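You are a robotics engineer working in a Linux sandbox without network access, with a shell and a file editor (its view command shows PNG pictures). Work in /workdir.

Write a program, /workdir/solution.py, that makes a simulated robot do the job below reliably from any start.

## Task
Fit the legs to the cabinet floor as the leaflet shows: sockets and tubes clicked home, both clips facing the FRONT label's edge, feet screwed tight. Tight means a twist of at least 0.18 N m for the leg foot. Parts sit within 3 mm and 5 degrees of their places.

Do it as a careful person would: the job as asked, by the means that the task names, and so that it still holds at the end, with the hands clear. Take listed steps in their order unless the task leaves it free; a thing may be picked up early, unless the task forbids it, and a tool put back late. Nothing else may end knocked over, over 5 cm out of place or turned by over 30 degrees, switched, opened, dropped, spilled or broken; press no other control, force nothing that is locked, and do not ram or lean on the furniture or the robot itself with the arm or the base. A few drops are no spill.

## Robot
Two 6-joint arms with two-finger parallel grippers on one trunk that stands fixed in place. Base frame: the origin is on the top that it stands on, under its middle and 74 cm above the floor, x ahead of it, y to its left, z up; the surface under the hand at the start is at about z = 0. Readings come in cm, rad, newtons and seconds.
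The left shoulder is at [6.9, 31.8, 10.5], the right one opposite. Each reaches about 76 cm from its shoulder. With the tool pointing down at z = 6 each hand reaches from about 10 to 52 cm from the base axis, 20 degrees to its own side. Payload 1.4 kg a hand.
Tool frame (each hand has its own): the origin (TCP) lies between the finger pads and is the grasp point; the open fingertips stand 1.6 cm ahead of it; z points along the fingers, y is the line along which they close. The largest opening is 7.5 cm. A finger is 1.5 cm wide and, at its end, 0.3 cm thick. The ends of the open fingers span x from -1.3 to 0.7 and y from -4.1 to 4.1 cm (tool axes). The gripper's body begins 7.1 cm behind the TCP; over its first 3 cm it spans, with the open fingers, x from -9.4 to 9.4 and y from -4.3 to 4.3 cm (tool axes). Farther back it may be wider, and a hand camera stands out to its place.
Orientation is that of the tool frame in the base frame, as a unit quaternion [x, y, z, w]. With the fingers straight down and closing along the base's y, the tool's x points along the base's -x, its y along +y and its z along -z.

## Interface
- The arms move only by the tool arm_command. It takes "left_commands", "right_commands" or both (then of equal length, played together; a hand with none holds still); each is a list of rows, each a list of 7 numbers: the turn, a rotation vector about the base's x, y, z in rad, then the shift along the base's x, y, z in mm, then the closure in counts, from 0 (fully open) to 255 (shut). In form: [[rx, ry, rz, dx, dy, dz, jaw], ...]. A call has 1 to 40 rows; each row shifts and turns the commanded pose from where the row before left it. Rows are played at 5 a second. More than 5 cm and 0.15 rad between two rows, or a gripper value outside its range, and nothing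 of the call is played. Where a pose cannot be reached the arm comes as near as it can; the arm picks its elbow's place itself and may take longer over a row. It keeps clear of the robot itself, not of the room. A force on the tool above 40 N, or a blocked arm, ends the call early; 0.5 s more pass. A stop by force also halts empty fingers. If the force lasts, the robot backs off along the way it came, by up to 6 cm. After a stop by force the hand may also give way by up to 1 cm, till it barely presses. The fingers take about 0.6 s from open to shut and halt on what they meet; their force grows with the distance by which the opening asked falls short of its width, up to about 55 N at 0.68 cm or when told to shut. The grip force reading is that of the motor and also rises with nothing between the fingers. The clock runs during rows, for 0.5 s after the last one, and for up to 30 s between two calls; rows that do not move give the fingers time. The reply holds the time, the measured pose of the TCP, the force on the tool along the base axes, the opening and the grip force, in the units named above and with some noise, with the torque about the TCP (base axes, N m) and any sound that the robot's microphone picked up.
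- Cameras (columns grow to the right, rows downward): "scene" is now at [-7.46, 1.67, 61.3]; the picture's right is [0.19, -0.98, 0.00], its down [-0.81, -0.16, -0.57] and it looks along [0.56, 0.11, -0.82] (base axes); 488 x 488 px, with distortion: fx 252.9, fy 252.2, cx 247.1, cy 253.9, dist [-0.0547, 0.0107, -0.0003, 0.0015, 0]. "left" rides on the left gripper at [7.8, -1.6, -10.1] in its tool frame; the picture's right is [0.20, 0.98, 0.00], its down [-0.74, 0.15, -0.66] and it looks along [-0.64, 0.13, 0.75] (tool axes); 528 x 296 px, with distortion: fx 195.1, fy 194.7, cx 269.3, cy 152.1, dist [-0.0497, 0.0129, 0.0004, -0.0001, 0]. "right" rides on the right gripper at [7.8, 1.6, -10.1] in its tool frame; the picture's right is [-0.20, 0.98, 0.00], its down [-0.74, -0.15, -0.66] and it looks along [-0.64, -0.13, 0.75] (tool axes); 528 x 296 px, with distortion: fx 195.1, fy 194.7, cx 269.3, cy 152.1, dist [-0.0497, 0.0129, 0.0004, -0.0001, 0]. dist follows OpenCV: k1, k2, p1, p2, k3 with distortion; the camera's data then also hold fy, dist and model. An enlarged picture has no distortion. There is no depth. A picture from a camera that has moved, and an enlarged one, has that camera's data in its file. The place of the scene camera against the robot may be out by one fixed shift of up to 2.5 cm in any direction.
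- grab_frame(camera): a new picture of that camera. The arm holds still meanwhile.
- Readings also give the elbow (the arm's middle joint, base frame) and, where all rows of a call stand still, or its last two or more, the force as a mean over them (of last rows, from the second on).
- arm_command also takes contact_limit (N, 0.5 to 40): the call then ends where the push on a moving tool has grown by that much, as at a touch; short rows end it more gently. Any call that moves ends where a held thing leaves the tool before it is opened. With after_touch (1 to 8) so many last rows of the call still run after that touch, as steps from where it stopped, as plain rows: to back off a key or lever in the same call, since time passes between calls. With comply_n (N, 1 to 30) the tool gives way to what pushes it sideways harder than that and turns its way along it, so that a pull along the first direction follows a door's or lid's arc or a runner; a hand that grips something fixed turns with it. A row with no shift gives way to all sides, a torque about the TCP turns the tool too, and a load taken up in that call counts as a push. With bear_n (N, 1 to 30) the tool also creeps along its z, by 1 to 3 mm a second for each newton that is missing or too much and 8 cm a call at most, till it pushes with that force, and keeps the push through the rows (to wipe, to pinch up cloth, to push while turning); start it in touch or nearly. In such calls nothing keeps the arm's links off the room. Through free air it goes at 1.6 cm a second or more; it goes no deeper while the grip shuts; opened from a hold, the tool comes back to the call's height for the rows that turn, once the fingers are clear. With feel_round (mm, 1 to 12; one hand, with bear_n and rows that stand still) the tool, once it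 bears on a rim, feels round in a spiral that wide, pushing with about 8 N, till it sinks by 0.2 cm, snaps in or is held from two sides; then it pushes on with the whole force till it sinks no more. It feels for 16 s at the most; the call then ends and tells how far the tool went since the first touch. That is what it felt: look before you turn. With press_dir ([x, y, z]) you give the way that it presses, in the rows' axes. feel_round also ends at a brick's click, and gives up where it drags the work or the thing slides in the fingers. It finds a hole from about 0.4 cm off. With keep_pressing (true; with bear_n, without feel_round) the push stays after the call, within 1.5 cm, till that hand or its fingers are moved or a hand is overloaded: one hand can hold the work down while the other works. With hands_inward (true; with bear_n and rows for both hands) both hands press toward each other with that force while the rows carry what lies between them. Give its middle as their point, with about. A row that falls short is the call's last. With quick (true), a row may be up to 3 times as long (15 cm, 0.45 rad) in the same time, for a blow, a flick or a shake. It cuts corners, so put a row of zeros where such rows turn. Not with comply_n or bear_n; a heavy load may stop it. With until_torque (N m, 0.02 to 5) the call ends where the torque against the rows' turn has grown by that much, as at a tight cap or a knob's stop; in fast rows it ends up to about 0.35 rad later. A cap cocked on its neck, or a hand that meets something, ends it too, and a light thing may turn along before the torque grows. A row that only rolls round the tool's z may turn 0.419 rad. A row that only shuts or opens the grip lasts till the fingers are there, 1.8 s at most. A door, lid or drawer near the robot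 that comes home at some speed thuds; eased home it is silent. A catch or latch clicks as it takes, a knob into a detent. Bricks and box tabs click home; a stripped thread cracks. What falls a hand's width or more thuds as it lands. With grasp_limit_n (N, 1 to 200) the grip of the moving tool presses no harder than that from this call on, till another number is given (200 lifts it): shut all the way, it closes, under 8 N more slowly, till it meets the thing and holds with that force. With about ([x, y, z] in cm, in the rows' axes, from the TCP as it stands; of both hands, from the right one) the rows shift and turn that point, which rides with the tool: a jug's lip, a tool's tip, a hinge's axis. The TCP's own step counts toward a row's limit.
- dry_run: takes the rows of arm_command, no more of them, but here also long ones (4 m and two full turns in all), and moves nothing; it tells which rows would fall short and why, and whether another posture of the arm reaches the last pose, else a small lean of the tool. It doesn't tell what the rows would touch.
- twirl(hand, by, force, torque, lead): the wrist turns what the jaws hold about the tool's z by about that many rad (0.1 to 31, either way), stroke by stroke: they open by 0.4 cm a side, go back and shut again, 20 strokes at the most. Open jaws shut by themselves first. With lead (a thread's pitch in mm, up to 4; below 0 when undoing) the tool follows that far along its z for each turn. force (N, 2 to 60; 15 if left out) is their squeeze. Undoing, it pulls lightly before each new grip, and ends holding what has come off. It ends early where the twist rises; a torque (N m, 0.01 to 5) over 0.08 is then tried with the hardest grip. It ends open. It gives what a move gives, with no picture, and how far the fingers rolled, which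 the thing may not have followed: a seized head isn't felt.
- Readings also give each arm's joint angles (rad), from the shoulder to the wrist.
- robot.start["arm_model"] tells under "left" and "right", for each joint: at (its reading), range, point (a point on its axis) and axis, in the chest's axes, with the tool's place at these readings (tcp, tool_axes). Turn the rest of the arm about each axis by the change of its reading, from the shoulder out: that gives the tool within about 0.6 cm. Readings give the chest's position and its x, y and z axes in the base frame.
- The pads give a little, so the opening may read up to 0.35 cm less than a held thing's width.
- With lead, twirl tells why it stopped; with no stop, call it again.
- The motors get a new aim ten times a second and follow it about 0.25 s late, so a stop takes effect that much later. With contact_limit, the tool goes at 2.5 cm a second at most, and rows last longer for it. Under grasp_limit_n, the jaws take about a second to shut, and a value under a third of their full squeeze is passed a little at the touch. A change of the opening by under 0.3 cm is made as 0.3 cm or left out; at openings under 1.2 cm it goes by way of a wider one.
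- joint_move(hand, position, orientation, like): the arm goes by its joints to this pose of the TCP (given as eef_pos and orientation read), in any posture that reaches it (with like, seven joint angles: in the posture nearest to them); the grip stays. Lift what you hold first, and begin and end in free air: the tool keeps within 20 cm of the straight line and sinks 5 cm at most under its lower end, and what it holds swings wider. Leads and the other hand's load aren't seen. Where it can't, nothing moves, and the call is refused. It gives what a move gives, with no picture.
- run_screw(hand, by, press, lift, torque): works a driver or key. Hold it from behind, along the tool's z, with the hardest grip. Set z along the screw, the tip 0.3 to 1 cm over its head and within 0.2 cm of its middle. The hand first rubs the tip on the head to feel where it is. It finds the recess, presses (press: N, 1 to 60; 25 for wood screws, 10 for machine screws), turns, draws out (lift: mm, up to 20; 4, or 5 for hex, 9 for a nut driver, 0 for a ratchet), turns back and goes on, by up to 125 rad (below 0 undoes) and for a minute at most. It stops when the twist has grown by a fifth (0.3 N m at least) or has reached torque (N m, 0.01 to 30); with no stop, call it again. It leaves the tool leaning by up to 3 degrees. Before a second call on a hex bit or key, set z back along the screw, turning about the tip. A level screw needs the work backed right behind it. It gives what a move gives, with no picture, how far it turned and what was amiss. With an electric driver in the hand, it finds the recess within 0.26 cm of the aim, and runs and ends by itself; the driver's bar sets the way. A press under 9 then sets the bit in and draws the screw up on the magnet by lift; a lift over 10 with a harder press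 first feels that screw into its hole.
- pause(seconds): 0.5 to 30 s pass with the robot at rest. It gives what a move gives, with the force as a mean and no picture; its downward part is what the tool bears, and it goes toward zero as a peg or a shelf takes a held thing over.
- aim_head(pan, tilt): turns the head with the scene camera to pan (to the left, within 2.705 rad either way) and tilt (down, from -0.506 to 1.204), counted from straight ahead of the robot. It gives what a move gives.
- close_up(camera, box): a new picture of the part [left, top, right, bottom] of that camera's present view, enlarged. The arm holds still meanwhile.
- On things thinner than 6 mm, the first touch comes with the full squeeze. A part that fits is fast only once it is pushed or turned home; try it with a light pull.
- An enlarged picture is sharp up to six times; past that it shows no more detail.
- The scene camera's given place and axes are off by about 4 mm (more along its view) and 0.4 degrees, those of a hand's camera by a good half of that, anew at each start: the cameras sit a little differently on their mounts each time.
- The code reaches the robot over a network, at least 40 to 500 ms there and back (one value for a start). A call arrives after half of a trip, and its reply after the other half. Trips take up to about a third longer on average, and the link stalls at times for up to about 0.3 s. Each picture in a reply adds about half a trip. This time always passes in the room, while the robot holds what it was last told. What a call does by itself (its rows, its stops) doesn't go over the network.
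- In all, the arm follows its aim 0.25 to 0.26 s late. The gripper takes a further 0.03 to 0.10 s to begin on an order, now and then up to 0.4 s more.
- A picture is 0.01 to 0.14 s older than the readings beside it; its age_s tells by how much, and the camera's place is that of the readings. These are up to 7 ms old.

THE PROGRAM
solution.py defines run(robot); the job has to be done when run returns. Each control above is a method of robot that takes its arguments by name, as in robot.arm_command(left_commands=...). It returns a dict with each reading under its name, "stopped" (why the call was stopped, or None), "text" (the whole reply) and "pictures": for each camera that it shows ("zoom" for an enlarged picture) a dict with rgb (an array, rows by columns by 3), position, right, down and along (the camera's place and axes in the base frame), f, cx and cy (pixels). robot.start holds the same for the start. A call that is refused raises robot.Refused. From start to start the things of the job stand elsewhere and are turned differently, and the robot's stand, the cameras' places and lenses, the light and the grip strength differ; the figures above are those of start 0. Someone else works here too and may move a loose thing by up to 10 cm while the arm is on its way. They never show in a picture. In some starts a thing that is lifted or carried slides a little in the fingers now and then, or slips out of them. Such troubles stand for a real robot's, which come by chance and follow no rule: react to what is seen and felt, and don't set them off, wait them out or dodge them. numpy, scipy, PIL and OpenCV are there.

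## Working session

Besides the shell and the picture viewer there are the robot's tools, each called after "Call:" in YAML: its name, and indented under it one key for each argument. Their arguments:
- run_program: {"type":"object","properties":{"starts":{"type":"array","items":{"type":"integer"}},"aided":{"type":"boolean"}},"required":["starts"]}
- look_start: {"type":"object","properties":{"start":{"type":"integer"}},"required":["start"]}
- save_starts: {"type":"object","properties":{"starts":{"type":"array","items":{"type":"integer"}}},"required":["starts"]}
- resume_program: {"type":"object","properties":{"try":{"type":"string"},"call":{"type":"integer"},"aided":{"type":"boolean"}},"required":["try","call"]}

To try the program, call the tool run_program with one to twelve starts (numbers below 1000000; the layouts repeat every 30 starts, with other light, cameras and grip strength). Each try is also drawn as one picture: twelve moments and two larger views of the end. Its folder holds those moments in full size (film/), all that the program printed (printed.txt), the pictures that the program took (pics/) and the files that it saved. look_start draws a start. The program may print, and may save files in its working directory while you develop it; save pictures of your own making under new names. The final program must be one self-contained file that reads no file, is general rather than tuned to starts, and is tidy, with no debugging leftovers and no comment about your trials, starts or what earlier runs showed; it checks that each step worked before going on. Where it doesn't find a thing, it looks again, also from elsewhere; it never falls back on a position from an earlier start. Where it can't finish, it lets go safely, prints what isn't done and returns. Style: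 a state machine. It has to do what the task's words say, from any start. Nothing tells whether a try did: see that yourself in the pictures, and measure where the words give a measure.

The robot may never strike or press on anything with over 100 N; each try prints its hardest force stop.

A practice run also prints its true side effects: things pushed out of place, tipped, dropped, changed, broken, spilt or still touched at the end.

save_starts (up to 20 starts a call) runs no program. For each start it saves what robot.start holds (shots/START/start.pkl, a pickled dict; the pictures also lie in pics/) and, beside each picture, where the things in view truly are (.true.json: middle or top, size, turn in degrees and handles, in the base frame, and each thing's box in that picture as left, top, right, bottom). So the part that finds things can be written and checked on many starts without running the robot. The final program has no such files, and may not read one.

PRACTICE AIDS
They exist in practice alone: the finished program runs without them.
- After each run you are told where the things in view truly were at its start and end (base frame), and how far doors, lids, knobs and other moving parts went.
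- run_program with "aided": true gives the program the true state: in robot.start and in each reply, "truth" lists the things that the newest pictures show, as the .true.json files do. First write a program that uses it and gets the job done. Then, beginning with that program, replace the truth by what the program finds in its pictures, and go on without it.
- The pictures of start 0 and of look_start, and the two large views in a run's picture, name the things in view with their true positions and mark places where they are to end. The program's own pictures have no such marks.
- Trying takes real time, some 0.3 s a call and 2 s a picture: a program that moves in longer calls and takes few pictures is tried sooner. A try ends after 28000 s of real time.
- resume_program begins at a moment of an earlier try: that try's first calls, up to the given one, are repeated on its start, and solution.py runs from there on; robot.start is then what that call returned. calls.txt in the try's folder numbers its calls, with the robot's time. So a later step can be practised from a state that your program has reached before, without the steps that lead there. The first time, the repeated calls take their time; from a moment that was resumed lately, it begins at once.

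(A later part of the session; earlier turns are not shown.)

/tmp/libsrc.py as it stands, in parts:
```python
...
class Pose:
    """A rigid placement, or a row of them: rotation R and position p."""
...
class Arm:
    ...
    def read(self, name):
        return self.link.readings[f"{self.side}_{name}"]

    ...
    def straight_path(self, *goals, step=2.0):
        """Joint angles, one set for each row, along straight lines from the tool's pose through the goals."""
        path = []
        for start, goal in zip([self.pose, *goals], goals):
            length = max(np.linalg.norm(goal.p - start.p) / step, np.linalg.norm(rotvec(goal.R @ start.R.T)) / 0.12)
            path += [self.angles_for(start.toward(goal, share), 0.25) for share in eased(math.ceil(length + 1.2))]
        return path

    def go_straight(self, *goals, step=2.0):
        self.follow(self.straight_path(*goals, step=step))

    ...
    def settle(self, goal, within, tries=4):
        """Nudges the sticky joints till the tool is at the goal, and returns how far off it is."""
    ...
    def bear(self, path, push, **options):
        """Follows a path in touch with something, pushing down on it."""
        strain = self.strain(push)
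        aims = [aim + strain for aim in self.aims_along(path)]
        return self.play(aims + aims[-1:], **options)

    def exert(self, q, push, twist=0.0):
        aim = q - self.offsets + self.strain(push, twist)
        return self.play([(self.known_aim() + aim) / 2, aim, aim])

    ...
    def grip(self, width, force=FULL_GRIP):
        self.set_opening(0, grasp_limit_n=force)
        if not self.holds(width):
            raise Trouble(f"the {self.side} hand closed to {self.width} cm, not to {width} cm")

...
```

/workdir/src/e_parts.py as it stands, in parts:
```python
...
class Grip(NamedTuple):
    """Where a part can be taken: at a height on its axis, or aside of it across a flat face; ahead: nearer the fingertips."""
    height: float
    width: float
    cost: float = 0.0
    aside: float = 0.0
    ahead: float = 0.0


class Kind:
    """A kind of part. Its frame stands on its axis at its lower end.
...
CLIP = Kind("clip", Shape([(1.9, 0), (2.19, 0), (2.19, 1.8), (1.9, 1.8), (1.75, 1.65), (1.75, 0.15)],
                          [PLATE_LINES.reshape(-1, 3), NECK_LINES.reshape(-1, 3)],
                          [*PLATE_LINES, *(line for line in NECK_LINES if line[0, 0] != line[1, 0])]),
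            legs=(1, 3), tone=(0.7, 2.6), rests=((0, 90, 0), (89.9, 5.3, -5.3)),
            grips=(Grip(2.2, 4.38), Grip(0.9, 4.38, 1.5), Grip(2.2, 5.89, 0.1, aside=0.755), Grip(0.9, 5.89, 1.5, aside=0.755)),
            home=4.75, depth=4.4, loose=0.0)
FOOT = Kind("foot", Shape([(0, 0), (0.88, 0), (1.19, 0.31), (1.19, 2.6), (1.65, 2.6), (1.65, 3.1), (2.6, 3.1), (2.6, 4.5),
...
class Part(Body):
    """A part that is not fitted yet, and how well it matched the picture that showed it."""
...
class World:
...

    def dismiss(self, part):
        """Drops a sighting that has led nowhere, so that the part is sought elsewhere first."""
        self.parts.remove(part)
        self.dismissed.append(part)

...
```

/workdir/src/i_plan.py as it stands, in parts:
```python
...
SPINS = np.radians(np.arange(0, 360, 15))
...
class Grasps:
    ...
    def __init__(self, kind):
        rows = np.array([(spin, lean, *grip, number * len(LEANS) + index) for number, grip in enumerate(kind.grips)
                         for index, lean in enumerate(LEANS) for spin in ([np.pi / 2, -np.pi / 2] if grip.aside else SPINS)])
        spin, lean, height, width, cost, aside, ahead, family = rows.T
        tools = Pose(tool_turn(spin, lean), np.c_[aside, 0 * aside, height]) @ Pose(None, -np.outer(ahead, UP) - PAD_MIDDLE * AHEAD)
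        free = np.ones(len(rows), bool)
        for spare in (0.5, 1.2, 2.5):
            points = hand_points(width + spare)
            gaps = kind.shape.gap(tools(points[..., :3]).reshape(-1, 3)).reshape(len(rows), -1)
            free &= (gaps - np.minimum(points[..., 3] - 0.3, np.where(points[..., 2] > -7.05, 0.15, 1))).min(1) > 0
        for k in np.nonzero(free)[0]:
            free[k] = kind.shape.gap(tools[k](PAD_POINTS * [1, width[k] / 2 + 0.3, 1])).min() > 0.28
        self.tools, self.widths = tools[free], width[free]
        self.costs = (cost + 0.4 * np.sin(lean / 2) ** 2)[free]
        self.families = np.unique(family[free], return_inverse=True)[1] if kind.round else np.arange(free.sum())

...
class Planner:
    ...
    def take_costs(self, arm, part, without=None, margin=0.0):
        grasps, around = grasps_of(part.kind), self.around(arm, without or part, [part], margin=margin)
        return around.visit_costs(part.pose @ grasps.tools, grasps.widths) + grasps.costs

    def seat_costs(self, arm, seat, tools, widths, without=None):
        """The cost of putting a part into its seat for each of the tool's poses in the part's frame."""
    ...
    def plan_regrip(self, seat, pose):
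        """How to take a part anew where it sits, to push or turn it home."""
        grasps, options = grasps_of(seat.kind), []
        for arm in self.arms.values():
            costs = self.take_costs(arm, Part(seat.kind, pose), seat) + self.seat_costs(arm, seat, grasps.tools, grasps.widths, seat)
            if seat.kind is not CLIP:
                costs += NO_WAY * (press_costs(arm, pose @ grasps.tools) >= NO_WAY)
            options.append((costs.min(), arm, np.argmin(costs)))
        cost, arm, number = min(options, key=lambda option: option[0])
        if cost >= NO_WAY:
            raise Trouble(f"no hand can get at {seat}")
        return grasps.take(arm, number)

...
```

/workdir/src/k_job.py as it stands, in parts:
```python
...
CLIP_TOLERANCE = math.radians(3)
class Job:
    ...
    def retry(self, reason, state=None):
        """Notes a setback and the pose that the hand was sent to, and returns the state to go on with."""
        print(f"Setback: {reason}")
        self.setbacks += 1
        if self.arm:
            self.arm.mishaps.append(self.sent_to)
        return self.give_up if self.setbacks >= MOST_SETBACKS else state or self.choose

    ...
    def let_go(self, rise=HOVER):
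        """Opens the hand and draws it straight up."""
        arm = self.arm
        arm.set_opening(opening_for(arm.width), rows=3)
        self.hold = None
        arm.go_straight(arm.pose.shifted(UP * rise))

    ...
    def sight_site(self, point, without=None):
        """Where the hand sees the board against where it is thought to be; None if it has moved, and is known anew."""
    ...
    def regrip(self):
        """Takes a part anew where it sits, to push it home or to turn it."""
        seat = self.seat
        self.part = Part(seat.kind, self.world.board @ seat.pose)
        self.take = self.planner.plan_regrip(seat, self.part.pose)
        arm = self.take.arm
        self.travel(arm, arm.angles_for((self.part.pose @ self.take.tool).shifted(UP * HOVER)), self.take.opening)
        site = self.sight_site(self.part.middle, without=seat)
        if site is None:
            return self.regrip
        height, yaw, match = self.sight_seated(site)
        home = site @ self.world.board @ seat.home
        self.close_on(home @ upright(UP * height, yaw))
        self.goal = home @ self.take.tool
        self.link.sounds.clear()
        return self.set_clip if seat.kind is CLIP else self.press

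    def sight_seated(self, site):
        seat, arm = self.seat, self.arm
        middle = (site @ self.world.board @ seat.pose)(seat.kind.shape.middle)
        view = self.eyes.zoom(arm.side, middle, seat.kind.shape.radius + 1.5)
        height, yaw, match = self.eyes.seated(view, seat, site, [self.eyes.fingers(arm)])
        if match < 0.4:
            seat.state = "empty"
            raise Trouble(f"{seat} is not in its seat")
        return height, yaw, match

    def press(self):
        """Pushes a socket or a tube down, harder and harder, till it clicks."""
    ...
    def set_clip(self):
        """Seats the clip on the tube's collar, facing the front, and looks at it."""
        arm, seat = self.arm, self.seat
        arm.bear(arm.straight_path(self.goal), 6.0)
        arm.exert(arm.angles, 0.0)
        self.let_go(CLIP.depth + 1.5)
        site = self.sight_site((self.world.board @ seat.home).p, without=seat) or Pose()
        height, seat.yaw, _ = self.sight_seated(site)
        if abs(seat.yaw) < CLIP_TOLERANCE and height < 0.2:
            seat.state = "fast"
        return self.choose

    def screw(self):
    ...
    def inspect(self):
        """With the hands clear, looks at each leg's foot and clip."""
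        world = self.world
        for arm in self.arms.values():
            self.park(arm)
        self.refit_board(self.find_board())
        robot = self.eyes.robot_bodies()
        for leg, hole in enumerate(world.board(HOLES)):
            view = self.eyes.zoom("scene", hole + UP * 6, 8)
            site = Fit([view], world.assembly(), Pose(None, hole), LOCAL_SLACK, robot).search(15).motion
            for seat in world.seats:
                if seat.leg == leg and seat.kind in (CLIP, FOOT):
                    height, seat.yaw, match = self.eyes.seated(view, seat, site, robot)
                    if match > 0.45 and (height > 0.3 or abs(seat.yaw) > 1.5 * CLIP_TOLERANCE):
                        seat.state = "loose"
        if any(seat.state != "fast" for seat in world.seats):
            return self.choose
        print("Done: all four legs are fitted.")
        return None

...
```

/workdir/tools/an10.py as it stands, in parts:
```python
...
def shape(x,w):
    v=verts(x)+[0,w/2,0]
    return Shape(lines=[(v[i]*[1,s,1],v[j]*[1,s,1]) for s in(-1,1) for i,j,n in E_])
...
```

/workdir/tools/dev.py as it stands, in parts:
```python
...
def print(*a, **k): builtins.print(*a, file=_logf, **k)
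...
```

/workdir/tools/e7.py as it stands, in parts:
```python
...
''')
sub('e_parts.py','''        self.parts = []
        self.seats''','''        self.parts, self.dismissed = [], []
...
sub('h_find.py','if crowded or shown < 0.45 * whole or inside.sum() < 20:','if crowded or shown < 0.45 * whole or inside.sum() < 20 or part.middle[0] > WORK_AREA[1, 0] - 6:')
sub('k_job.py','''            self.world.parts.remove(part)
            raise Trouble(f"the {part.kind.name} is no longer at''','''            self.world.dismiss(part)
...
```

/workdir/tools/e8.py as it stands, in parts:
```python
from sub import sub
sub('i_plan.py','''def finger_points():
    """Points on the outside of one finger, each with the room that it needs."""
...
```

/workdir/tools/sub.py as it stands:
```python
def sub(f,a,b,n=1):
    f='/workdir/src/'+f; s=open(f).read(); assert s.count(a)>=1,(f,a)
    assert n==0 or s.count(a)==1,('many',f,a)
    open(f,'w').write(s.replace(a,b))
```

```bash
cd /workdir && sed -n 228,400p runs/047_start45/log.txt | cut -c1-170 | grep -v "bear\|settle\|grip " 
```

```text
     exert (0.0,) [-0.6 -0.8  0.1 -0.1 -0.  -0.1] F[0.8, -1.4, 0.8] M[0.04, 0.05, 0.02] w4.25
     site m0.74 n1122 [ 3.1  1.7  2.8  0.2  0.2 -0.3] (1) f061 o0.95/256
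     seated m0.85 n338 [ 0.5 -0.2  0.8  0.   0.1 -0.4] (5) f062
[394] t=656 PICK right the front right clip at [42.2  9.6  0.9] tilt 0 grasp 28 w4.4 tool 28 stand None
     part m0.86 n396 [-2.1  4.3  3.4  0.6 -0.1  0.2] (1) f063
[402] t=680 CARRY 
[403] t=684 ALIGN 
     held m0.75 n399 [ 1.7 -1.4  0.   0.  -0.1 -0.2] (1) f064
     site m0.75 n1434 [ 0.2  0.7  0.8 -0.1  0.5 -0.2] (1) f065 o0.95/260
[407] t=687 INSERT true off [-3. -3. 64.] thought [-0.9 -0.2 53. ] yaw -90.0
     enter True [-0.1 -0.6 34.1 -0.1  0.  -0. ] F[3.0, -1.1, 3.8] M[0.06, 0.09, -0.02] w4.25
[414] t=696 SET_CLIP 
     exert (0.0,) [ 0.2  0.2  0.6  0.2 -0.1  0.1] F[1.0, 0.6, 2.1] M[-0.07, -0.05, -0.01] w4.25
     site m0.74 n1426 [ 1.2  0.8  0.7 -0.2  0.2 -0. ] (1) f066 o0.92/310
     seated m0.78 n350 [ 0.5 -0.4 -0.3 -0.   0.1 -0.1] (5) f067
[421] t=702 PICK right the back left foot at [ 51.5 -58.3   2.3] tilt 0 grasp 28 w5.2 tool 28 stand None
     part m0.80 n305 [-5.2 -6.5 -1.  -0.9  0.3 -0. ] (1) f068
[430] t=721 CARRY 
[431] t=725 ALIGN 
     held m0.76 n356 [-0.7 -1.4 -2.6 -0.2 -0.3  0.1] (1) f069
     site m0.76 n614 [ 1.   3.7  0.8  0.2  0.2 -0.2] (1) f070 o0.94/80
[435] t=730 INSERT true off [-2. -3. 56.] thought [-1.3  0.6 35.8] yaw 169.0
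     enter True [-1.1  0.9 13.8 -0.2  0.2  0.2] F[5.8, 3.2, 3.6] M[-0.1, 0.02, 0.07] w5.15
     exert (0.0,) [ 0.6 -0.   0.6 -0.  -0.2 -0. ] F[-0.7, -0.2, 1.1] M[0.01, -0.03, 0.02] w5.15
[444] t=742 SCREW the back left foot
     site m0.71 n1123 [-0.6  5.4  1.5  0.6  0.2  0.2] (1) f071 o0.90/118
     seated m0.79 n365 [-0.1 -0.1  8.9 -0.3 -0.1 -0. ] (3) f072
      ~ 469 800.1 arm_command None right hand out of reach, approached as far as the arm can: row 1 (row 1: the arm can't take that pose from this posture; short by 0.0 c
      ~ 485 843.2 arm_command stopped in row 6 (right hand): the torque grew by the amount asked; the commanded pose is now the measured one stopped in row 6 (right hand)
     exert (6.0, 0.95) [ 0.6 -1.2 -0.5 -0.1  0.  -0.9] F[2.0, 1.8, 6.3] M[-0.07, 0.04, 0.77] w5.26
     exert (0.0,) [-0.7  1.   0.5  0.  -0.   0.5] F[1.4, 1.1, 0.8] M[0.0, 0.02, 0.12] w5.26
     site m0.78 n646 [1.5 2.9 0.8 0.5 0.2 0.1] (1) f073 o0.97/127
     seated m0.78 n355 [ 0.2 -0.   0.1 -0.1  0.2 -0. ] (3) f074
[494] t=852 PICK right the front left foot at [ 25.7 -71.7   2.3] tilt 0 grasp 10 w5.2 tool 10 stand None
     part m0.80 n298 [-3.7 -6.4  1.8 -0.7  0.6 -0. ] (1) f075
[503] t=870 CARRY 
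[504] t=875 ALIGN 
     held m0.74 n370 [ 2.3 -1.5 -0.3 -1.8  0.2  0.3] (1) f076
     site m0.69 n1443 [-0.1  4.9  2.4  0.8 -0.4  0.2] (1) f077 o0.89/179
     held m0.74 n362 [ 0.  0.  0. -0. -0.  0.] (1) f078
     site m0.67 n1516 [-0.1  2.8  2.7  0.5 -0.2  0. ] (1) f079 o0.91/175
[512] t=883 INSERT true off [-1.  4. 34.] thought [-1.1 -2.1 33.5] yaw -34.0
     enter True [ 0.1  0.3 15.   0.   0.2 -0.3] F[3.0, 4.8, 3.4] M[-0.07, -0.03, 0.0] w5.26
     exert (0.0,) [-0.3  0.2 -0.   0.1  0.1  0. ] F[0.8, -0.3, 0.6] M[0.19, 0.1, 0.0] w5.26
[522] t=896 SCREW the front left foot
     site m0.82 n683 [-3.1  3.3  1.6  0.7  0.6  0.1] (1) f080 o0.96/251
     seated m0.76 n370 [-0.4 -0.   9.3 -0.1 -0.5 -0. ] (3) f081
      ~ 546 967.7 arm_command stopped in row 19 (right hand): the torque grew by the amount asked; the commanded pose is now the measured one stopped in row 19 (right han
     exert (6.0, 0.95) [ 0.4 -0.2 -0.5  0.   0.  -0.9] F[0.0, -0.2, 5.5] M[-0.05, -0.06, 0.64] w5.26
     exert (0.0,) [-0.3  0.2  0.5 -0.  -0.   0.4] F[0.6, 0.6, 0.1] M[-0.08, 0.03, 0.11] w5.26
     site m0.77 n793 [-0.3  1.4  1.7  0.3 -0.  -0. ] (1) f082 o0.97/242
     seated m0.75 n354 [-0.3  0.1  0.4 -0.  -0.2  0. ] (3) f083
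[555] t=976 PICK right the back right foot at [  9.4 -44.4   2.3] tilt 0 grasp 20 w5.2 tool 20 stand None
     part m0.63 n299 [-8.6  0.8  3.  -0.3  0.4 -0. ] (1) f084
[561] t=992 CARRY 
[562] t=995 ALIGN 
     held m0.65 n367 [ 0.8 -1.3 -0.6  0.7  0.   0.3] (1) f085
     site m0.82 n665 [-4.4  4.5 -1.4 -0.1  0.9  0.7] (1) f086 o0.95/242
     held m0.66 n368 [-0.  -0.   0.   0.2 -0.   0.1] (1) f087
     site m0.82 n599 [-4.5  4.2 -0.9 -0.2  0.8  0.5] (1) f088 o0.96/249
[570] t=1002 INSERT true off [ 0. -1. 33.] thought [-0.  -0.5 33.2] yaw 2.0
     enter True [ 0.5  0.3 14.4 -0.   0.2  0.3] F[0.4, -0.5, 1.9] M[-0.03, 0.1, -0.09] w5.18
     exert (0.0,) [0. 0. 0. 0. 0. 0.] F[1.1, -0.8, 2.0] M[0.01, 0.2, 0.08] w5.18
[579] t=1014 SCREW the back right foot
     site m0.74 n1279 [-1.8  3.8 -0.7  0.3  0.2  0.1] (1) f089 o0.92/251
     seated m0.71 n369 [-0.4 -0.1  8.5 -0.  -0.3  0. ] (3) f090
      ~ 603 1094.7 arm_command stopped in row 23 (right hand): the torque grew by the amount asked; the commanded pose is now the measured one stopped in row 23 (right ha
     exert (6.0, 0.95) [ 0.1 -0.6 -0.9 -0.3  0.2 -1. ] F[2.0, 0.0, 6.5] M[-0.08, 0.09, 0.74] w5.26
     exert (0.0,) [ 0.3  0.8  0.9  0.2 -0.2  0.2] F[0.6, -1.1, 1.6] M[-0.03, 0.08, 0.12] w5.26
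     site m0.76 n644 [-1.9 -0.2 -0.7 -0.6  0.6 -0.2] (1) f091 o0.98/137
     seated m0.75 n355 [ 0.1  0.   0.2 -0.1  0.1  0. ] (3) f092
[612] t=1103 PICK right the front right foot at [ 39.2 -68.2   2.3] tilt 0 grasp 20 w5.2 tool 20 stand None
     part m0.80 n309 [-4.1 -5.3  0.8 -0.9  0.3 -0. ] (1) f093
[620] t=1118 CARRY 
[621] t=1122 ALIGN 
     held m0.73 n346 [-1.9 -1.3 -3.8  0.1 -0.6 -0. ] (1) f094
     site m0.76 n1282 [-1.1  0.1  1.1 -0.7  0.5  0. ] (1) f095 o0.95/222
[625] t=1126 INSERT true off [-1. -1. 63.] thought [ 0.2  0.9 33.6] yaw 19.0
     enter True [ 0.3 -0.4 16.4 -0.1 -0.4 -0.2] F[2.4, -0.1, 3.0] M[0.05, 0.07, 0.07] w5.15
     exert (0.0,) [ 0.3 -0.6  0.3  0.   0.  -0.2] F[0.3, 1.0, 0.2] M[0.0, -0.01, -0.05] w5.15
[634] t=1138 SCREW the front right foot
     site m0.77 n1423 [-0.5  3.4  0.3  0.2  0.5 -0.1] (1) f096 o0.94/251
     seated m0.72 n367 [-0.  -0.   8.8 -0.1 -0.   0. ] (3) f097
      ~ 658 1216.7 arm_command stopped in row 15 (right hand): the torque grew by the amount asked; the commanded pose is now the measured one stopped in row 15 (right ha
     exert (6.0, 0.95) [-0.2 -0.1 -0.5  0.   0.  -1. ] F[0.5, -0.1, 4.8] M[-0.17, 0.03, 0.8] w5.18
     exert (0.0,) [ 0.1  0.2  0.5 -0.1  0.   0.5] F[1.1, -0.4, 1.6] M[-0.01, -0.04, 0.13] w5.18
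     site m0.69 n1568 [-2.2  0.4 -0.1 -0.4  0.5 -0. ] (1) f098 o0.96/290
     seated m0.75 n354 [-0.5 -0.1 -0.2  0.1 -0.1  0. ] (3) f099
[667] t=1225 INSPECT 
     seated m0.76 n388 [-0.4  0.  -0.4  0.1 -0.2  0. ] (3) f100
     seated m0.76 n394 [ 0.1  0.2 -0.4 -0.  -0.1 -0.3] (5) f101
```

```bash
cd /workdir && python3 -c "
import cv2,numpy as np
r='runs/047_start45/'
ims=[]
for n in ['f067_seated','f083_seated','f086_site','f089_site','f091_site','f095_site','f096_site','f098_site','f104_seated']:
    im=cv2.imread(r+n+'.png'); print(n,im.shape)
    if 'site' in n: im=im[:,528:]
    im=cv2.resize(im,(int(im.shape[1]*296/im.shape[0]),296)); im=im[:,:420]; im=np.pad(im,((0,0),(0,420-im.shape[1]),(0,0)))
    cv2.putText(im,n,(5,15),0,0.5,(255,255,0)); ims.append(im)
cv2.imwrite('/tmp/a.png',np.vstack([np.hstack(ims[i:i+3]) for i in (0,3,6)]))"
```

```text
f067_seated (296, 528, 3)
f083_seated (296, 528, 3)
f086_site (296, 1056, 3)
f089_site (296, 1056, 3)
f091_site (296, 1056, 3)
f095_site (296, 1056, 3)
f096_site (296, 1056, 3)
f098_site (296, 1056, 3)
f104_seated (488, 488, 3)
```

View /tmp/a.png

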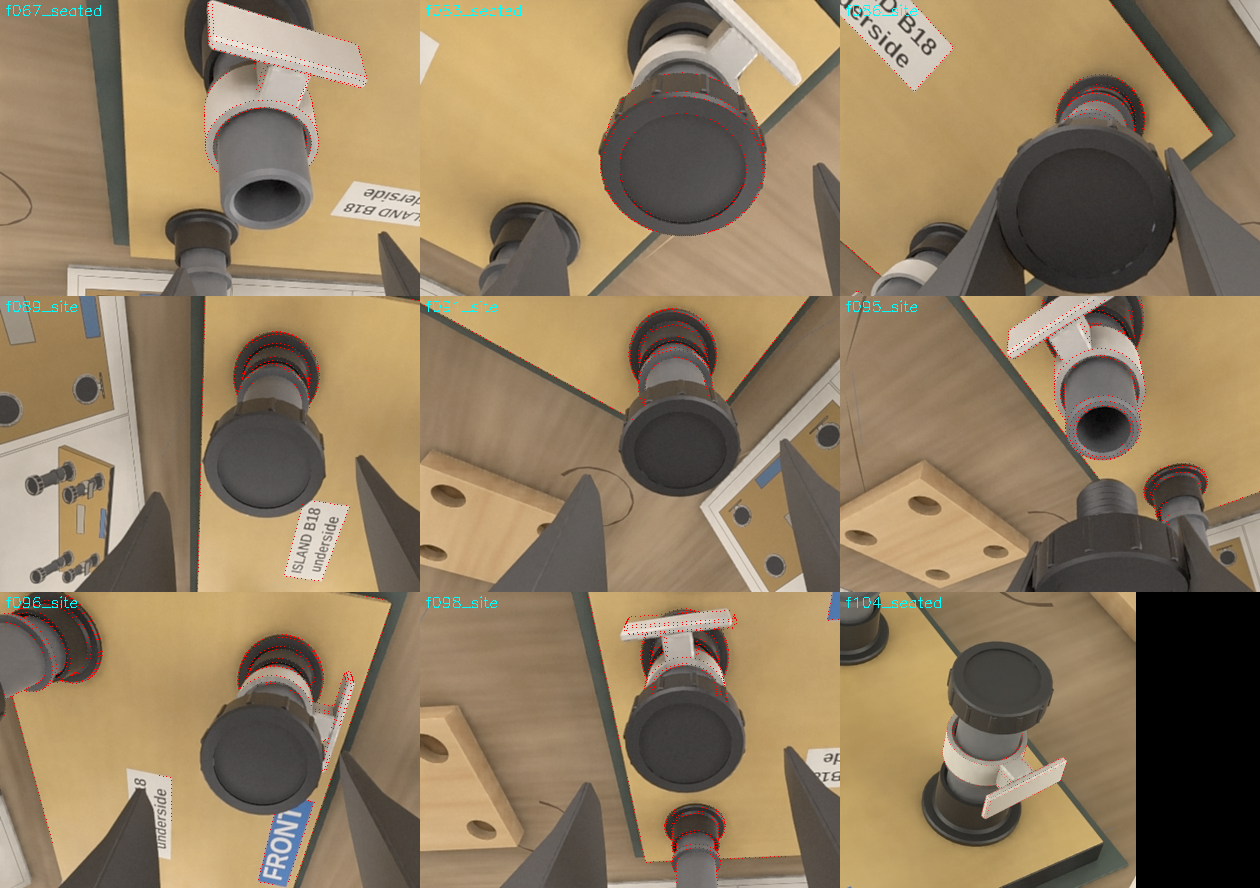

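```bash
cd /workdir && sed -n '/^\[634\]/,/^\[667\]/p' runs/047_start45/log.txt | cut -c1-170; cat src/f_arm.py
```

```text
[634] t=1138 SCREW the front right foot
     site m0.77 n1423 [-0.5  3.4  0.3  0.2  0.5 -0.1] (1) f096 o0.94/251
     seated m0.72 n367 [-0.  -0.   8.8 -0.1 -0.   0. ] (3) f097
     settle [ 1.1  0.1  3.8  0.2 -0.3  0.4]
     settle [-0.4  0.6  0.8 -0.1 -0.3 -0.1]
     grip F[2.3, 0.0, 2.8] M[0.04, 0.05, 0.0] w5.26
     bear (3.0,) [-3.1 -0.8 -0.8 -0.5  0.1  0.8] F[2.5, -2.3, 3.4] M[-0.25, -0.06, 0.1] w5.26
     grip F[1.8, 2.0, 2.8] M[0.0, 0.07, -0.04] w5.26
     bear (3.0,) [-1.5 -0.  -1.3 -0.4  0.   0.8] F[1.9, -3.7, 4.5] M[-0.14, -0.18, 0.1] w5.26
     grip F[2.5, 0.4, 3.2] M[0.04, 0.09, -0.03] w5.26
     bear (3.0,) [-1.5 -1.  -1.4 -0.5 -0.   0.3] F[0.5, -3.3, 4.3] M[-0.11, -0.05, 0.09] w5.26
     grip F[3.4, 1.8, 3.6] M[-0.01, 0.14, -0.04] w5.26
     bear (3.0,) [-0.9 -0.7 -0.8 -0.1 -0.3  0.7] F[1.7, -2.0, 4.3] M[-0.3, -0.08, 0.12] w5.26
     grip F[3.4, 0.9, 3.6] M[-0.03, 0.15, -0.06] w5.22
      ~ 658 1216.7 arm_command stopped in row 15 (right hand): the torque grew by the amount asked; the commanded pose is now the measured one stopped in row 15 (right ha
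     bear (3.0,) [  2.5   0.1   0.6  -0.5  -0.4 146. ] F[1.1, 0.1, 1.6] M[-0.12, -0.05, -0.12] w5.18
     grip F[-0.3, 0.2, 0.1] M[-0.06, 0.02, -0.06] w5.18
     exert (6.0, 0.95) [-0.2 -0.1 -0.5  0.   0.  -1. ] F[0.5, -0.1, 4.8] M[-0.17, 0.03, 0.8] w5.18
     exert (0.0,) [ 0.1  0.2  0.5 -0.1  0.   0.5] F[1.1, -0.4, 1.6] M[-0.01, -0.04, 0.13] w5.18
     site m0.69 n1568 [-2.2  0.4 -0.1 -0.4  0.5 -0. ] (1) f098 o0.96/290
     seated m0.75 n354 [-0.5 -0.1 -0.2  0.1 -0.1  0. ] (3) f099
[667] t=1225 INSPECT 

# ---------------------------------------------------------------- driving the arms

JOINT_STIFFNESS = np.array([80.0, 80, 80, 10, 10, 10])
JOINT_DRAG, MOST_LAG = np.array([5, 19, 15, 14, 11, 13]) * 1e-3, 0.06
RAISED_ANGLES, STOWED_ANGLES = np.array([[0, -0.4, 1.5, 0.8, 0, 0], [0, -0.8, 1.3, 0.4, 0, 0]])
FULL_OPENING, FULL_GRIP = 7.5, 200


class Link:
    """The robot, with its newest readings and the sounds that it has heard."""

    def __init__(self, robot):
        self.robot, self.readings, self.sounds = robot, dict(robot.start), []

    def call(self, control, **arguments):
        try:
            reply = getattr(self.robot, control)(**arguments)
        except self.robot.Refused as refusal:
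            raise Trouble(f"{control} was refused: {refusal}") from refusal
        self.readings.update(reply)
        self.sounds += [line for line in reply["text"].splitlines() if line.startswith("heard")]
        return reply

    def picture(self, camera, box=None):
        if box is None:
            return View(self.call("grab_frame", camera=camera)["pictures"][camera])
        return View(self.call("close_up", camera=camera, box=[float(b) for b in box])["pictures"]["zoom"])

    def heard_snap(self):
        return any("snap" in sound or "click" in sound for sound in self.sounds)


def eased(count):
    """Shares of a way for so many rows, slow at both ends."""
    speed = np.minimum(np.minimum(np.arange(count) + 0.7, np.arange(count)[::-1] + 0.5), 2.5)
    return np.cumsum(speed) / speed.sum()


class Arm:
    """One arm with soft, sticky joints. Its angles and poses are the true ones: the readings plus learnt offsets."""

    def __init__(self, link, side):
        self.link, self.side = link, side
        start = link.robot.start
        self.kin = Kinematics(start["arm_model"][side], start["chest position"])
        self.rest_angles = np.array([1.05 * np.sign(self.kin.base[1]), 0.1, 1.1, 1.25, 0, 0])
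        self.offsets, self.mount, self.mount_error = np.zeros(6), Pose(), Pose()
        self.drag = np.array([-JOINT_DRAG, JOINT_DRAG])
        self.jaw = 255 * max(0.0, 1 - self.width / FULL_OPENING)
        self.aim, self.mishaps = None, []

    def read(self, name):
        return self.link.readings[f"{self.side}_{name}"]

    @property
    def motor_angles(self):
        return self.kin.from_reading(self.read("joint angles"))

    @property
    def angles(self):
        return self.motor_angles + self.offsets

    @property
    def pose(self):
        return self.kin.forward(self.angles)

    @property
    def width(self):
        return self.read("width")

    def is_near(self, q):
        return np.abs(self.angles - q).max() < 0.2

    def misgivings(self, tools):
        """For each tool pose, about how often a step has failed in a pose like it."""
        count = np.zeros(len(tools.p))
        for mishap in self.mishaps:
            aside = np.linalg.norm((tools.p - mishap.p)[:, :2], axis=1)
            turned = np.linalg.norm(tools.R - mishap.R, axis=(1, 2))
            count += np.exp(-(aside / 3) ** 2 - (turned / 0.4) ** 2)
        return count

    def solve(self, R, p):
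        """Joint angles for poses, and the room that is left to their limits."""
        return self.kin.inverse(R, p, self.offsets)

    def angles_for(self, pose, lean=0.08):
        """Joint angles for a pose; the tool leans outward by up to so much where it does not reach otherwise."""
        across = np.cross(unit((pose.p - self.kin.base) * [1, 1, 0]), UP)
        leans = np.linspace(0, lean, 17)
        q, room = self.solve(turn_about(across, leans) @ pose.R, np.tile(pose.p, (len(leans), 1)))
        if room.max() < -0.02:
            raise Trouble(f"the {self.side} hand cannot reach {pose.p.round(1)}")
        return q[np.argmax(room >= min(0.01, room.max()))]

    def move_joints(self, q):
        pose = self.kin.forward(q)
        reply = self.link.call("joint_move", hand=self.side, position=pose.p.tolist(), like=self.kin.to_reading(q),
                               orientation=Rotation.from_matrix(pose.R).as_quat().tolist())
        self.aim = None if reply["stopped"] else q
        return reply

    def swing(self, *postures):
        """Goes by the joints from posture to posture, where straight rows would turn the arm round."""
        for q in postures:
            self.move_joints(q)
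        self.play([self.known_aim()])
        if not self.is_near(postures[-1]):
            raise Trouble(f"the {self.side} arm did not reach its posture")

    def known_aim(self):
        """The motor angles that the arm is told to hold. After a stop they are set anew, to where it is."""
        if self.aim is None:
            here = np.clip(self.motor_angles, self.kin.low + 0.005, self.kin.high - 0.005)
            self.move_joints(here)
            self.aim = here
        return self.aim

    def play(self, aims, jaws=None, **options):
        """Sends motor angles, one set for each row, and returns the last reply."""
        rows, last, longest = [], self.kin.forward(self.known_aim()), 3 if options.get("quick") else 1
        for aim, jaw in zip(aims, [self.jaw] * len(aims) if jaws is None else jaws):
            self.aim, self.jaw = np.clip(aim, self.kin.low + 0.002, self.kin.high - 0.002), jaw
            pose = self.kin.forward(self.aim)
            step = np.r_[rotvec(pose.R @ last.R.T), 10 * (pose.p - last.p)]
            pieces = max(1, math.ceil(max(np.linalg.norm(step[:3]) / 0.147, np.linalg.norm(step[3:]) / 49) / longest))
            rows += [[*(step / pieces).tolist(), float(round(jaw))]] * pieces
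            last = pose
        for first in range(0, len(rows), 40):
            reply = self.link.call("arm_command", **{f"{self.side}_commands": rows[first:first + 40]}, **options)
            if reply["stopped"] or "out of reach" in reply["text"]:
                self.aim = None
                break
        return reply

    def aims_along(self, path):
        """Motor aims that lead each joint by its drag, so that the arm truly follows the path.
        In a single step, a joint that has lagged by more than that keeps its longer lead."""
        lead, aims = self.known_aim() - self.motor_angles, []
        lagged = np.clip(lead, -3 * JOINT_DRAG, 3 * JOINT_DRAG) * (len(path) == 1)
        drag = np.minimum(self.drag[0], lagged), np.maximum(self.drag[1], lagged)
        for step, q in zip(np.diff(np.vstack([self.angles, path]), axis=0), path):
            lead = np.clip(np.clip(lead, *drag) + 14 * step, *drag)
            aims.append(q - self.offsets + lead)
        return aims

    def follow(self, path, opening=None, **options):
        """Takes the arm along a path of joint angles through free air."""
        before, aims = self.angles, self.aims_along(path)
        if opening is not None:
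            self.jaw = jaw_for(opening)
        reply = self.play(aims + aims[-1:], **options)
        if reply["stopped"] or not self.is_near(path[-1]):
            self.aim = None
            raise Trouble(f"the {self.side} arm was stopped: {reply['stopped'] or 'something is in its way'}")
        if self.aim is None or len(path) > 1 and np.abs(self.aim - self.motor_angles).max() > MOST_LAG:
            self.aim = None
        else:
            ending = np.vstack([before, path])[-4:]
            self.learn_drag(ending[-1] - ending[0], before)

    def learn_drag(self, last_way, before):
        lag = self.aim - self.motor_angles
        for joint in np.nonzero((np.abs(last_way) > 0.004) & (np.abs(self.angles - before) > 0.003))[0]:
            side, usual = int(last_way[joint] > 0), JOINT_DRAG[joint] * np.sign(last_way[joint])
            seen = np.clip(lag[joint], usual - JOINT_DRAG[joint] * 0.7, usual + JOINT_DRAG[joint] * 0.7)
            self.drag[side, joint] += 0.25 * (seen - self.drag[side, joint])

    def straight_path(self, *goals, step=2.0):
        """Joint angles, one set for each row, along straight lines from the tool's pose through the goals."""
        path = []
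        for start, goal in zip([self.pose, *goals], goals):
            length = max(np.linalg.norm(goal.p - start.p) / step, np.linalg.norm(rotvec(goal.R @ start.R.T)) / 0.12)
            path += [self.angles_for(start.toward(goal, share), 0.25) for share in eased(math.ceil(length + 1.2))]
        return path

    def go_straight(self, *goals, step=2.0):
        self.follow(self.straight_path(*goals, step=step))

    def rows_through(self, corners, step=4.2):
        """Joint angles, one set for each row, along straight joint moves from corner to corner."""
        fine = np.vstack([np.linspace(a, b, 8, endpoint=False) for a, b in zip(corners, corners[1:])] + [corners[-1]])
        tools = self.kin.forward(fine)
        turns = np.linalg.norm(rotvec(tools.R[1:] @ tools.R[:-1].swapaxes(1, 2)), axis=1)
        rows = np.r_[0, np.cumsum(np.maximum(np.linalg.norm(np.diff(tools.p, axis=0), axis=1) / step, turns / 0.135) + 1e-6)]
        at = eased(math.ceil(rows[-1] + 2.2)) * rows[-1]
        return np.array([np.interp(at, rows, joint) for joint in fine.T]).T

    def settle(self, goal, within, tries=4):
        """Nudges the sticky joints till the tool is at the goal, and returns how far off it is."""
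        target = self.angles_for(goal)
        for _ in range(tries):
            if np.linalg.norm(goal.p - self.pose.p) < within and np.abs(target - self.angles).max() < 0.02:
                break
            self.step_to(goal)
        return np.linalg.norm(goal.p - self.pose.p)

    def step_to(self, goal):
        """Makes one small step to the goal, with as few of the joints moved as will do."""
        error = self.angles_for(goal) - self.angles
        weighted = self.kin.jacobian(self.angles) * np.array([1, 1, 1, 6, 6, 6])[:, None]
        step, free = np.zeros(6), np.abs(error) > min(0.002, np.abs(error).max() / 2)
        step[free] = np.linalg.lstsq(weighted[:, free], weighted @ error, rcond=None)[0]
        self.follow([self.angles + step])

    def strain(self, push, twist=0.0):
        """How far the aims must lie beyond the joints to push down (N) and to twist clockwise (N m)."""
        return -self.kin.jacobian(self.angles)[[2, 5]].T @ [push / 100, twist] / JOINT_STIFFNESS

    def bear(self, path, push, **options):
        """Follows a path in touch with something, pushing down on it."""
        strain = self.strain(push)
        aims = [aim + strain for aim in self.aims_along(path)]
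        return self.play(aims + aims[-1:], **options)

    def exert(self, q, push, twist=0.0):
        aim = q - self.offsets + self.strain(push, twist)
        return self.play([(self.known_aim() + aim) / 2, aim, aim])

    def set_opening(self, width, rows=1, **options):
        return self.play([self.known_aim()] * rows, np.linspace(self.jaw, jaw_for(width), rows + 1)[1:], **options)

    def grip(self, width, force=FULL_GRIP):
        self.set_opening(0, grasp_limit_n=force)
        if not self.holds(width):
            raise Trouble(f"the {self.side} hand closed to {self.width} cm, not to {width} cm")

    def holds(self, width):
        return self.jaw > 250 and abs(self.width - width + 0.05) < 0.45


def jaw_for(opening):
    return 255 * float(np.clip(1 - opening / FULL_OPENING, 0, 1))
```

```bash
cd /workdir && cat > tools/an29.py <<'E'
import glob,re,sys
for run in sorted(sum([glob.glob('/workdir/runs/'+a+'*') for a in sys.argv[1:]],[])):
    try: L=open(run+'/log.txt').read().split('\n')
    except Exception: continue
    st='';a=[];b=[];mz=[]
    for l in L:
        if l.startswith('['): st=l.split()[2]; seat=l
        m=re.match(r'\s+seated m(\S+) n\d+ \[(.*)\] \(5\)',l)
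        if m: (a if st=='SET_CLIP' else b if st=='INSPECT' else []).append(float(m[2].split()[5]))
        m=re.match(r'\s+exert \(6.0, 0.95\) \[(.*?)\] F.* M\[(.*)\]',l)
        if m and 'front' in seat: mz.append((seat.split()[5][0],float(m[1].split()[5]),float(m[2].split()[2])))
    if b: print(run.split('/')[-1],a,b,mz)
E
python3 tools/an29.py 03 040 047; ls runs/047_start45 | grep -v "^f[0-9]\|^s[0-9]"; ls runs/047_start45/pics | tail -4
```

```text
030_start1 [] [-0.3, -0.2] []
031_start0 [0.1, -0.6] [0.0, -0.5] []
031_start10 [-1.2, 0.3] [-1.1, 0.2] []
032_start15 [0.2, 0.1] [0.1, 0.0] [('l', -2.4, 0.53), ('r', -0.5, 0.8)]
032_start17 [0.2, -0.2] [0.1, -0.3] [('l', -0.9, 0.79), ('r', -0.5, 0.83)]
032_start18 [-0.4, -0.1] [-1.5, 0.0] [('l', -1.3, 0.63), ('r', -2.3, 0.43), ('r', -2.2, 0.42), ('r', -1.1, 0.63)]
032_start2 [0.1, -0.3] [-0.1, -0.3] [('l', -4.1, 0.13), ('l', -1.3, 0.65), ('r', -0.6, 0.74)]
032_start3 [-0.2, 0.2] [-0.1, 0.2] [('l', -0.5, 0.77), ('r', -0.5, 0.77)]
036_start13 [-0.2, 1.3] [-0.3, 1.6] [('l', -0.6, 0.76), ('r', -0.9, 0.71)]
036_start14 [-0.0, 0.5] [-0.2, 1.2] [('l', -0.7, 0.77), ('r', -2.6, 0.41), ('r', -2.2, 0.42), ('r', -2.0, 0.44), ('r', -0.2, 0.76)]
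036_start16 [0.3, -0.7] [0.2, -0.8] [('l', -2.4, 0.37), ('l', -2.4, 0.42), ('l', -0.3, 0.74), ('r', -2.3, 0.43), ('r', -1.4, 0.38), ('r', -0.7, 0.59)]
036_start19 [-0.0, 0.1] [0.1, 0.1] [('l', -0.8, 0.7), ('r', -2.5, 0.4), ('r', -2.3, 0.39), ('r', -2.0, 0.4), ('r', -1.2, 0.59)]
036_start31 [0.0, 0.0] [-0.2, -0.0] [('l', -0.8, 0.73), ('r', -0.6, 0.71)]
036_start5 [-0.1, 0.1] [-0.4, 0.0] [('l', -2.3, 0.46), ('l', -2.4, 0.44), ('l', -1.3, 0.59), ('r', -2.4, 0.39), ('r', -2.0, 0.43), ('r', -1.0, 0.58)]
036_start6 [-0.2, -0.3] [-0.2, -0.9] [('l', -0.5, 0.77), ('r', -2.2, 0.44), ('r', -2.0, 0.41), ('r', -2.0, 0.39), ('r', -0.7, 0.6)]
036_start7 [-0.1, 0.2] [-0.7, 0.2] [('l', -0.8, 0.73), ('r', -0.7, 0.74)]
036_start8 [-0.1, 0.2] [-0.3, 0.1] [('l', -0.5, 0.79), ('r', -2.3, 0.44), ('r', -0.4, 0.65)]
036_start9 [-0.3, 0.0] [-0.2, 0.3] [('l', -2.1, 0.48), ('l', -0.2, 0.81), ('r', -0.6, 0.75)]
037_start11 [0.0, -0.3] [-0.4, -0.3] [('l', -0.9, 0.77), ('r', -0.6, 0.69)]
037_start33 [-0.0, -0.2] [-0.2, -0.2] [('l', -0.8, 0.72), ('r', -2.3, 0.39), ('r', -1.6, 0.58)]
037_start34 [0.0, 0.3] [-0.5, 0.3] [('l', -0.6, 0.78), ('r', -1.0, 0.75)]
037_start35 [-0.0, 0.4] [-1.1, 0.4] [('l', -2.3, 0.45), ('l', -2.2, 0.4), ('l', -1.3, 0.54), ('r', -0.6, 0.81)]
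037_start37 [0.1, -0.3] [0.6, -1.6] [('l', -0.6, 0.78), ('r', -2.5, 0.38), ('r', -1.3, 0.45), ('r', -1.3, 0.45), ('r', -0.9, 0.48), ('r', -0.9, 0.43), ('r', -1.0, 0.7)]
037_start4 [-0.2, 0.2] [-1.3, 0.1] [('l', -0.8, 0.75), ('r', -1.8, 0.5), ('r', -0.1, 0.78)]
037_start41 [0.0, 0.2] [-0.1, 0.2] [('l', -2.5, 0.39), ('l', -0.7, 0.69), ('r', -2.4, 0.38), ('r', -2.3, 0.44), ('r', -0.2, 0.75)]
037_start42 [-0.2, -0.4] [-0.6, -0.5] [('l', -1.8, 0.42), ('l', -1.7, 0.41), ('l', -1.8, 0.43), ('l', -0.8, 0.56), ('r', -0.7, 0.7)]
037_start49 [-0.2, -0.3] [-0.1, -0.2] [('l', -0.9, 0.68), ('r', -0.9, 0.79)]
039_start10 [-0.6, 0.6] [-0.4, 0.4] [('l', -0.8, 0.78), ('r', -0.7, 0.71)]
039_start30 [0.4, -0.1] [0.2, 0.2] [('l', -0.7, 0.69), ('r', -4.2, 0.12), ('r', -0.6, 0.75)]
039_start32 [-0.4, -0.3] [-0.6, -0.3] [('l', -1.0, 0.73), ('r', -0.7, 0.79)]
039_start40 [0.0, 1.2] [-0.1, 1.1] [('l', -0.7, 0.74), ('r', -2.4, 0.4), ('r', -2.0, 0.41), ('r', -1.3, 0.57)]
039_start43 [-0.2, 0.0] [-0.4, 0.2] [('l', -1.0, 0.71), ('r', -2.3, 0.45), ('r', -1.1, 0.65)]
039_start44 [-0.2, 1.2] [-0.3, 1.3] [('l', -1.7, 0.59), ('r', -3.0, 0.34), ('r', -2.6, 0.38), ('r', -2.3, 0.42), ('r', -2.2, 0.42), ('r', -2.2, 0.42), ('r', -1.1, 0.74)]
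039_start45 [0.2, 0.7] [-0.0, 0.8] [('l', -0.7, 0.68), ('r', -2.5, 0.41), ('r', -1.7, 0.53)]
039_start47 [0.1, 0.3] [-0.0, 0.2] [('l', -0.9, 0.75), ('r', -0.5, 0.75)]
039_start48 [0.1, 0.2] [-0.6, 0.1] [('l', -0.8, 0.75), ('r', -3.2, 0.26), ('r', -0.9, 0.78)]
040_start38 [0.1, 0.6] [0.0, 0.5] [('l', -0.6, 0.78), ('r', -2.5, 0.39), ('r', -2.1, 0.42), ('r', -1.8, 0.45), ('r', -1.1, 0.52)]
040_start39 [-0.0, 0.1] [-0.3, 0.1] [('l', -0.7, 0.72), ('r', -1.2, 0.67)]
040_start46 [-0.6, -0.7] [-0.4, -0.5] [('l', -2.3, 0.38), ('l', -1.8, 0.58), ('r', -0.7, 0.81)]
040_start47 [-0.2, 0.0] [-0.3, -0.1] [('l', -0.6, 0.74), ('r', -0.6, 0.69)]
040_start60 [0.1, -0.1] [-0.2, 0.3] [('l', -0.7, 0.76), ('r', -3.9, 0.12), ('r', -2.5, 0.4), ('r', -2.3, 0.39), ('r', -1.9, 0.43), ('r', -1.9, 0.42), ('r', -1.1, 0.6)]
040_start61 [-0.0, -0.2] [-0.1, -0.0] [('l', -0.7, 0.72), ('r', -0.9, 0.66)]
040_start63 [-0.4, -0.1] [-0.4, -0.1] [('l', -0.7, 0.67), ('r', -2.4, 0.42), ('r', -0.4, 0.75)]
040_start64 [-0.1, -0.2] [-0.3, -0.9] [('l', -0.6, 0.7), ('r', -0.7, 0.77)]
040_start65 [-0.1, -0.2] [-0.1, -0.3] [('l', -2.3, 0.41), ('l', -2.1, 0.41), ('l', -2.2, 0.34), ('l', -1.4, 0.57), ('r', -2.6, 0.39), ('r', -0.3, 0.77)]
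040_start66 [-0.1, 0.2] [-0.0, 0.2] [('l', -1.0, 0.7), ('r', -0.6, 0.79)]
040_start67 [-0.2, 0.2] [-0.3, -1.7] [('l', -0.6, 0.76), ('r', -2.5, 0.33), ('r', -1.5, 0.41), ('r', -1.5, 0.41), ('r', -1.0, 0.46), ('r', -0.9, 0.47), ('r', -1.2, 0.63)]
040_start71 [-0.2, -0.2] [-0.2, -0.1] [('l', -0.7, 0.67), ('r', -0.6, 0.9)]
047_start32 [-0.2, -0.3] [-0.4, -0.2] [('l', -0.9, 0.8), ('r', -0.9, 0.74)]
047_start37 [-0.7, 0.4] [-0.6, 0.3] [('l', -0.7, 0.76), ('r', -2.6, 0.42), ('r', -1.7, 0.39), ('r', -0.5, 0.63)]
047_start42 [0.2, -0.3] [0.0, -0.0] [('l', -2.0, 0.41), ('l', -1.8, 0.42), ('l', -1.9, 0.36), ('l', -2.0, 0.43), ('l', -1.0, 0.56), ('r', -4.1, 0.14), ('r', -4.1, 0.12), ('r', -4.1, 0.12), ('r', -1.4, 0.64)]
047_start43 [-0.1, 0.4] [-0.2, 0.4] [('l', -0.5, 0.75), ('r', -4.0, 0.15), ('r', -4.2, 0.11), ('r', -1.0, 0.69)]
047_start45 [-0.4, -0.1] [-0.3, 4.5] [('l', -0.9, 0.64), ('r', -1.0, 0.8)]
047_start48 [-0.0, -0.6] [0.0, -0.5] [('l', -1.4, 0.68), ('r', -4.3, 0.18), ('r', -3.1, 0.3), ('r', -2.4, 0.38), ('r', -2.3, 0.39), ('r', -2.1, 0.43), ('r', -2.1, 0.44), ('r', -1.0, 0.75)]
047_start49 [0.0, -0.3] [-0.1, -0.2] [('l', -0.9, 0.73), ('r', -0.6, 0.84)]
047_start69 [-0.1, -0.0] [-0.3, 0.1] [('l', -2.7, 0.43), ('l', -0.3, 0.81), ('r', -0.7, 0.87)]
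047_start76 [-0.6, -0.0] [-0.6, -0.1] [('l', -0.6, 0.71), ('r', -2.5, 0.37), ('r', -1.5, 0.42), ('r', -1.4, 0.41), ('r', -1.0, 0.37), ('r', -0.8, 0.42), ('r', -1.7, 0.51), ('r', -0.2, 0.69)]
047_start99 [-0.1, -0.7] [-0.4, -0.6] [('l', -0.5, 0.78), ('r', -2.5, 0.4), ('r', -2.1, 0.42), ('r', -0.5, 0.68)]
calls.txt
drag.txt
film
film.png
log.txt
pics
printed.txt
solution.py
stock0061.pkl
stock0209.pkl
stock0294.pkl
724_zoom.json
724_zoom.png
725_zoom.json
725_zoom.png
```

```bash
cd /workdir && cat tools/sub.py && cat > tools/e9.py <<'E'
from sub import sub
sub('e_parts.py','''    """Where a part can be taken: at a height on its axis, or aside of it across a flat face; ahead: nearer the fingertips."""
''','''    """Where a part can be taken: at a height on its axis, from any side, or aside of it, at these spins in degrees.
    ahead: how much nearer the fingertips than usual."""
''')
sub('e_parts.py','''    aside: float = 0.0
    ahead: float = 0.0
''','''    ahead: float = 0.0
    aside: float = 0.0
    spins: tuple = tuple(range(0, 360, 15))
''')
sub('e_parts.py','''grips=(Grip(2.2, 4.38), Grip(0.9, 4.38, 1.5), Grip(2.2, 5.89, 0.1, aside=0.755), Grip(0.9, 5.89, 1.5, aside=0.755)),
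''','''grips=(Grip(2.2, 4.38), Grip(0.9, 4.38, 1.5), Grip(2.2, 5.89, 0.1, aside=0.755, spins=(90, -90)),
                   Grip(0.9, 5.89, 1.5, aside=0.755, spins=(90, -90)), Grip(1.8, 5.2, 4.0, aside=3.5, spins=(0, 180))),
''')
sub('i_plan.py','''        rows = np.array([(spin, lean, *grip, number * len(LEANS) + index) for number, grip in enumerate(kind.grips)
                         for index, lean in enumerate(LEANS) for spin in ([np.pi / 2, -np.pi / 2] if grip.aside else SPINS)])
        spin, lean, height, width, cost, aside, ahead, family = rows.T
''','''        rows = np.array([(spin, lean, *grip[:5], number * len(LEANS) + index) for number, grip in enumerate(kind.grips)
                         for index, lean in enumerate(LEANS) for spin in np.radians(grip.spins)])
        spin, lean, height, width, cost, ahead, aside, family = rows.T
''')
sub('i_plan.py','''            costs = self.take_costs(arm, Part(seat.kind, pose), seat) + self.seat_costs(arm, seat, grasps.tools, grasps.widths, seat)
''','''            costs = self.take_costs(arm, Part(seat.kind, pose), seat)
            costs += self.seat_costs(arm, seat, grasps.tools, grasps.widths, seat)
''')
sub('e_parts.py','''    def dismiss(self, part):''','''    def is_covered(self, seat):
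        """Whether a later part sits over this seat's."""
        return any(other.leg == seat.leg and other.state != "empty" for other in self.seats[self.seats.index(seat) + 1:])

    def dismiss(self, part):''')
sub('k_job.py','''        height, yaw, match = self.sight_seated(site)
        home = site @ self.world.board @ seat.home
''','''        height, yaw = (0.0, seat.yaw) if self.world.is_covered(seat) else self.sight_seated(site)
        home = site @ self.world.board @ seat.home
''')
sub('k_job.py','''        return height, yaw, match

    def press''','''        return height, yaw

    def press''')
sub('k_job.py','''        """Seats the clip on the tube's collar, facing the front, and looks at it."""
        arm, seat = self.arm, self.seat
        arm.bear(arm.straight_path(self.goal), 6.0)
        arm.exert(arm.angles, 0.0)
        self.let_go(CLIP.depth + 1.5)
        site = self.sight_site((self.world.board @ seat.home).p, without=seat) or Pose()
        height, seat.yaw, _ = self.sight_seated(site)
        if abs(seat.yaw) < CLIP_TOLERANCE and height < 0.2:
            seat.state = "fast"
        return self.choose
''','''        """Seats the clip on the tube's collar, facing the front, and looks at it. Under a foot, only the head can see it."""
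        arm, seat, covered = self.arm, self.seat, self.world.is_covered(self.seat)
        if covered:
            arm.go_straight(self.goal)
            arm.settle(self.goal, 0.07)
        else:
            arm.bear(arm.straight_path(self.goal), 6.0)
            arm.exert(arm.angles, 0.0)
        self.let_go(CLIP.depth + 1.5)
        if not covered:
            height, seat.yaw = self.sight_seated(self.sight_site((self.world.board @ seat.home).p, without=seat) or Pose())
            if abs(seat.yaw) > CLIP_TOLERANCE or height > 0.2:
                return self.retry(f"{seat} is not home yet")
        seat.state = "fast"
        return self.choose
''')
sub('k_job.py','''                    if match > 0.45 and (height > 0.3 or abs(seat.yaw) > 1.5 * CLIP_TOLERANCE):
                        seat.state = "loose"
        if any(seat.state != "fast" for seat in world.seats):
            return self.choose
''','''                    if match > 0.45 and (height > 0.3 or abs(seat.yaw) > CLIP_TOLERANCE):
                        seat.state = "loose"
                        return self.retry(f"{seat} has not stayed home")
''')
E
cd tools && python3 e9.py && cd .. && tools/mk.sh "RESUME='047_start45/s0667.pkl'" && ls runs/047_start45/s0667.pkl
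```

```text
def sub(f,a,b,n=1):
    f='/workdir/src/'+f; s=open(f).read(); assert s.count(a)>=1,(f,a)
    assert n==0 or s.count(a)==1,('many',f,a)
    open(f,'w').write(s.replace(a,b))
runs/047_start45/s0667.pkl
```

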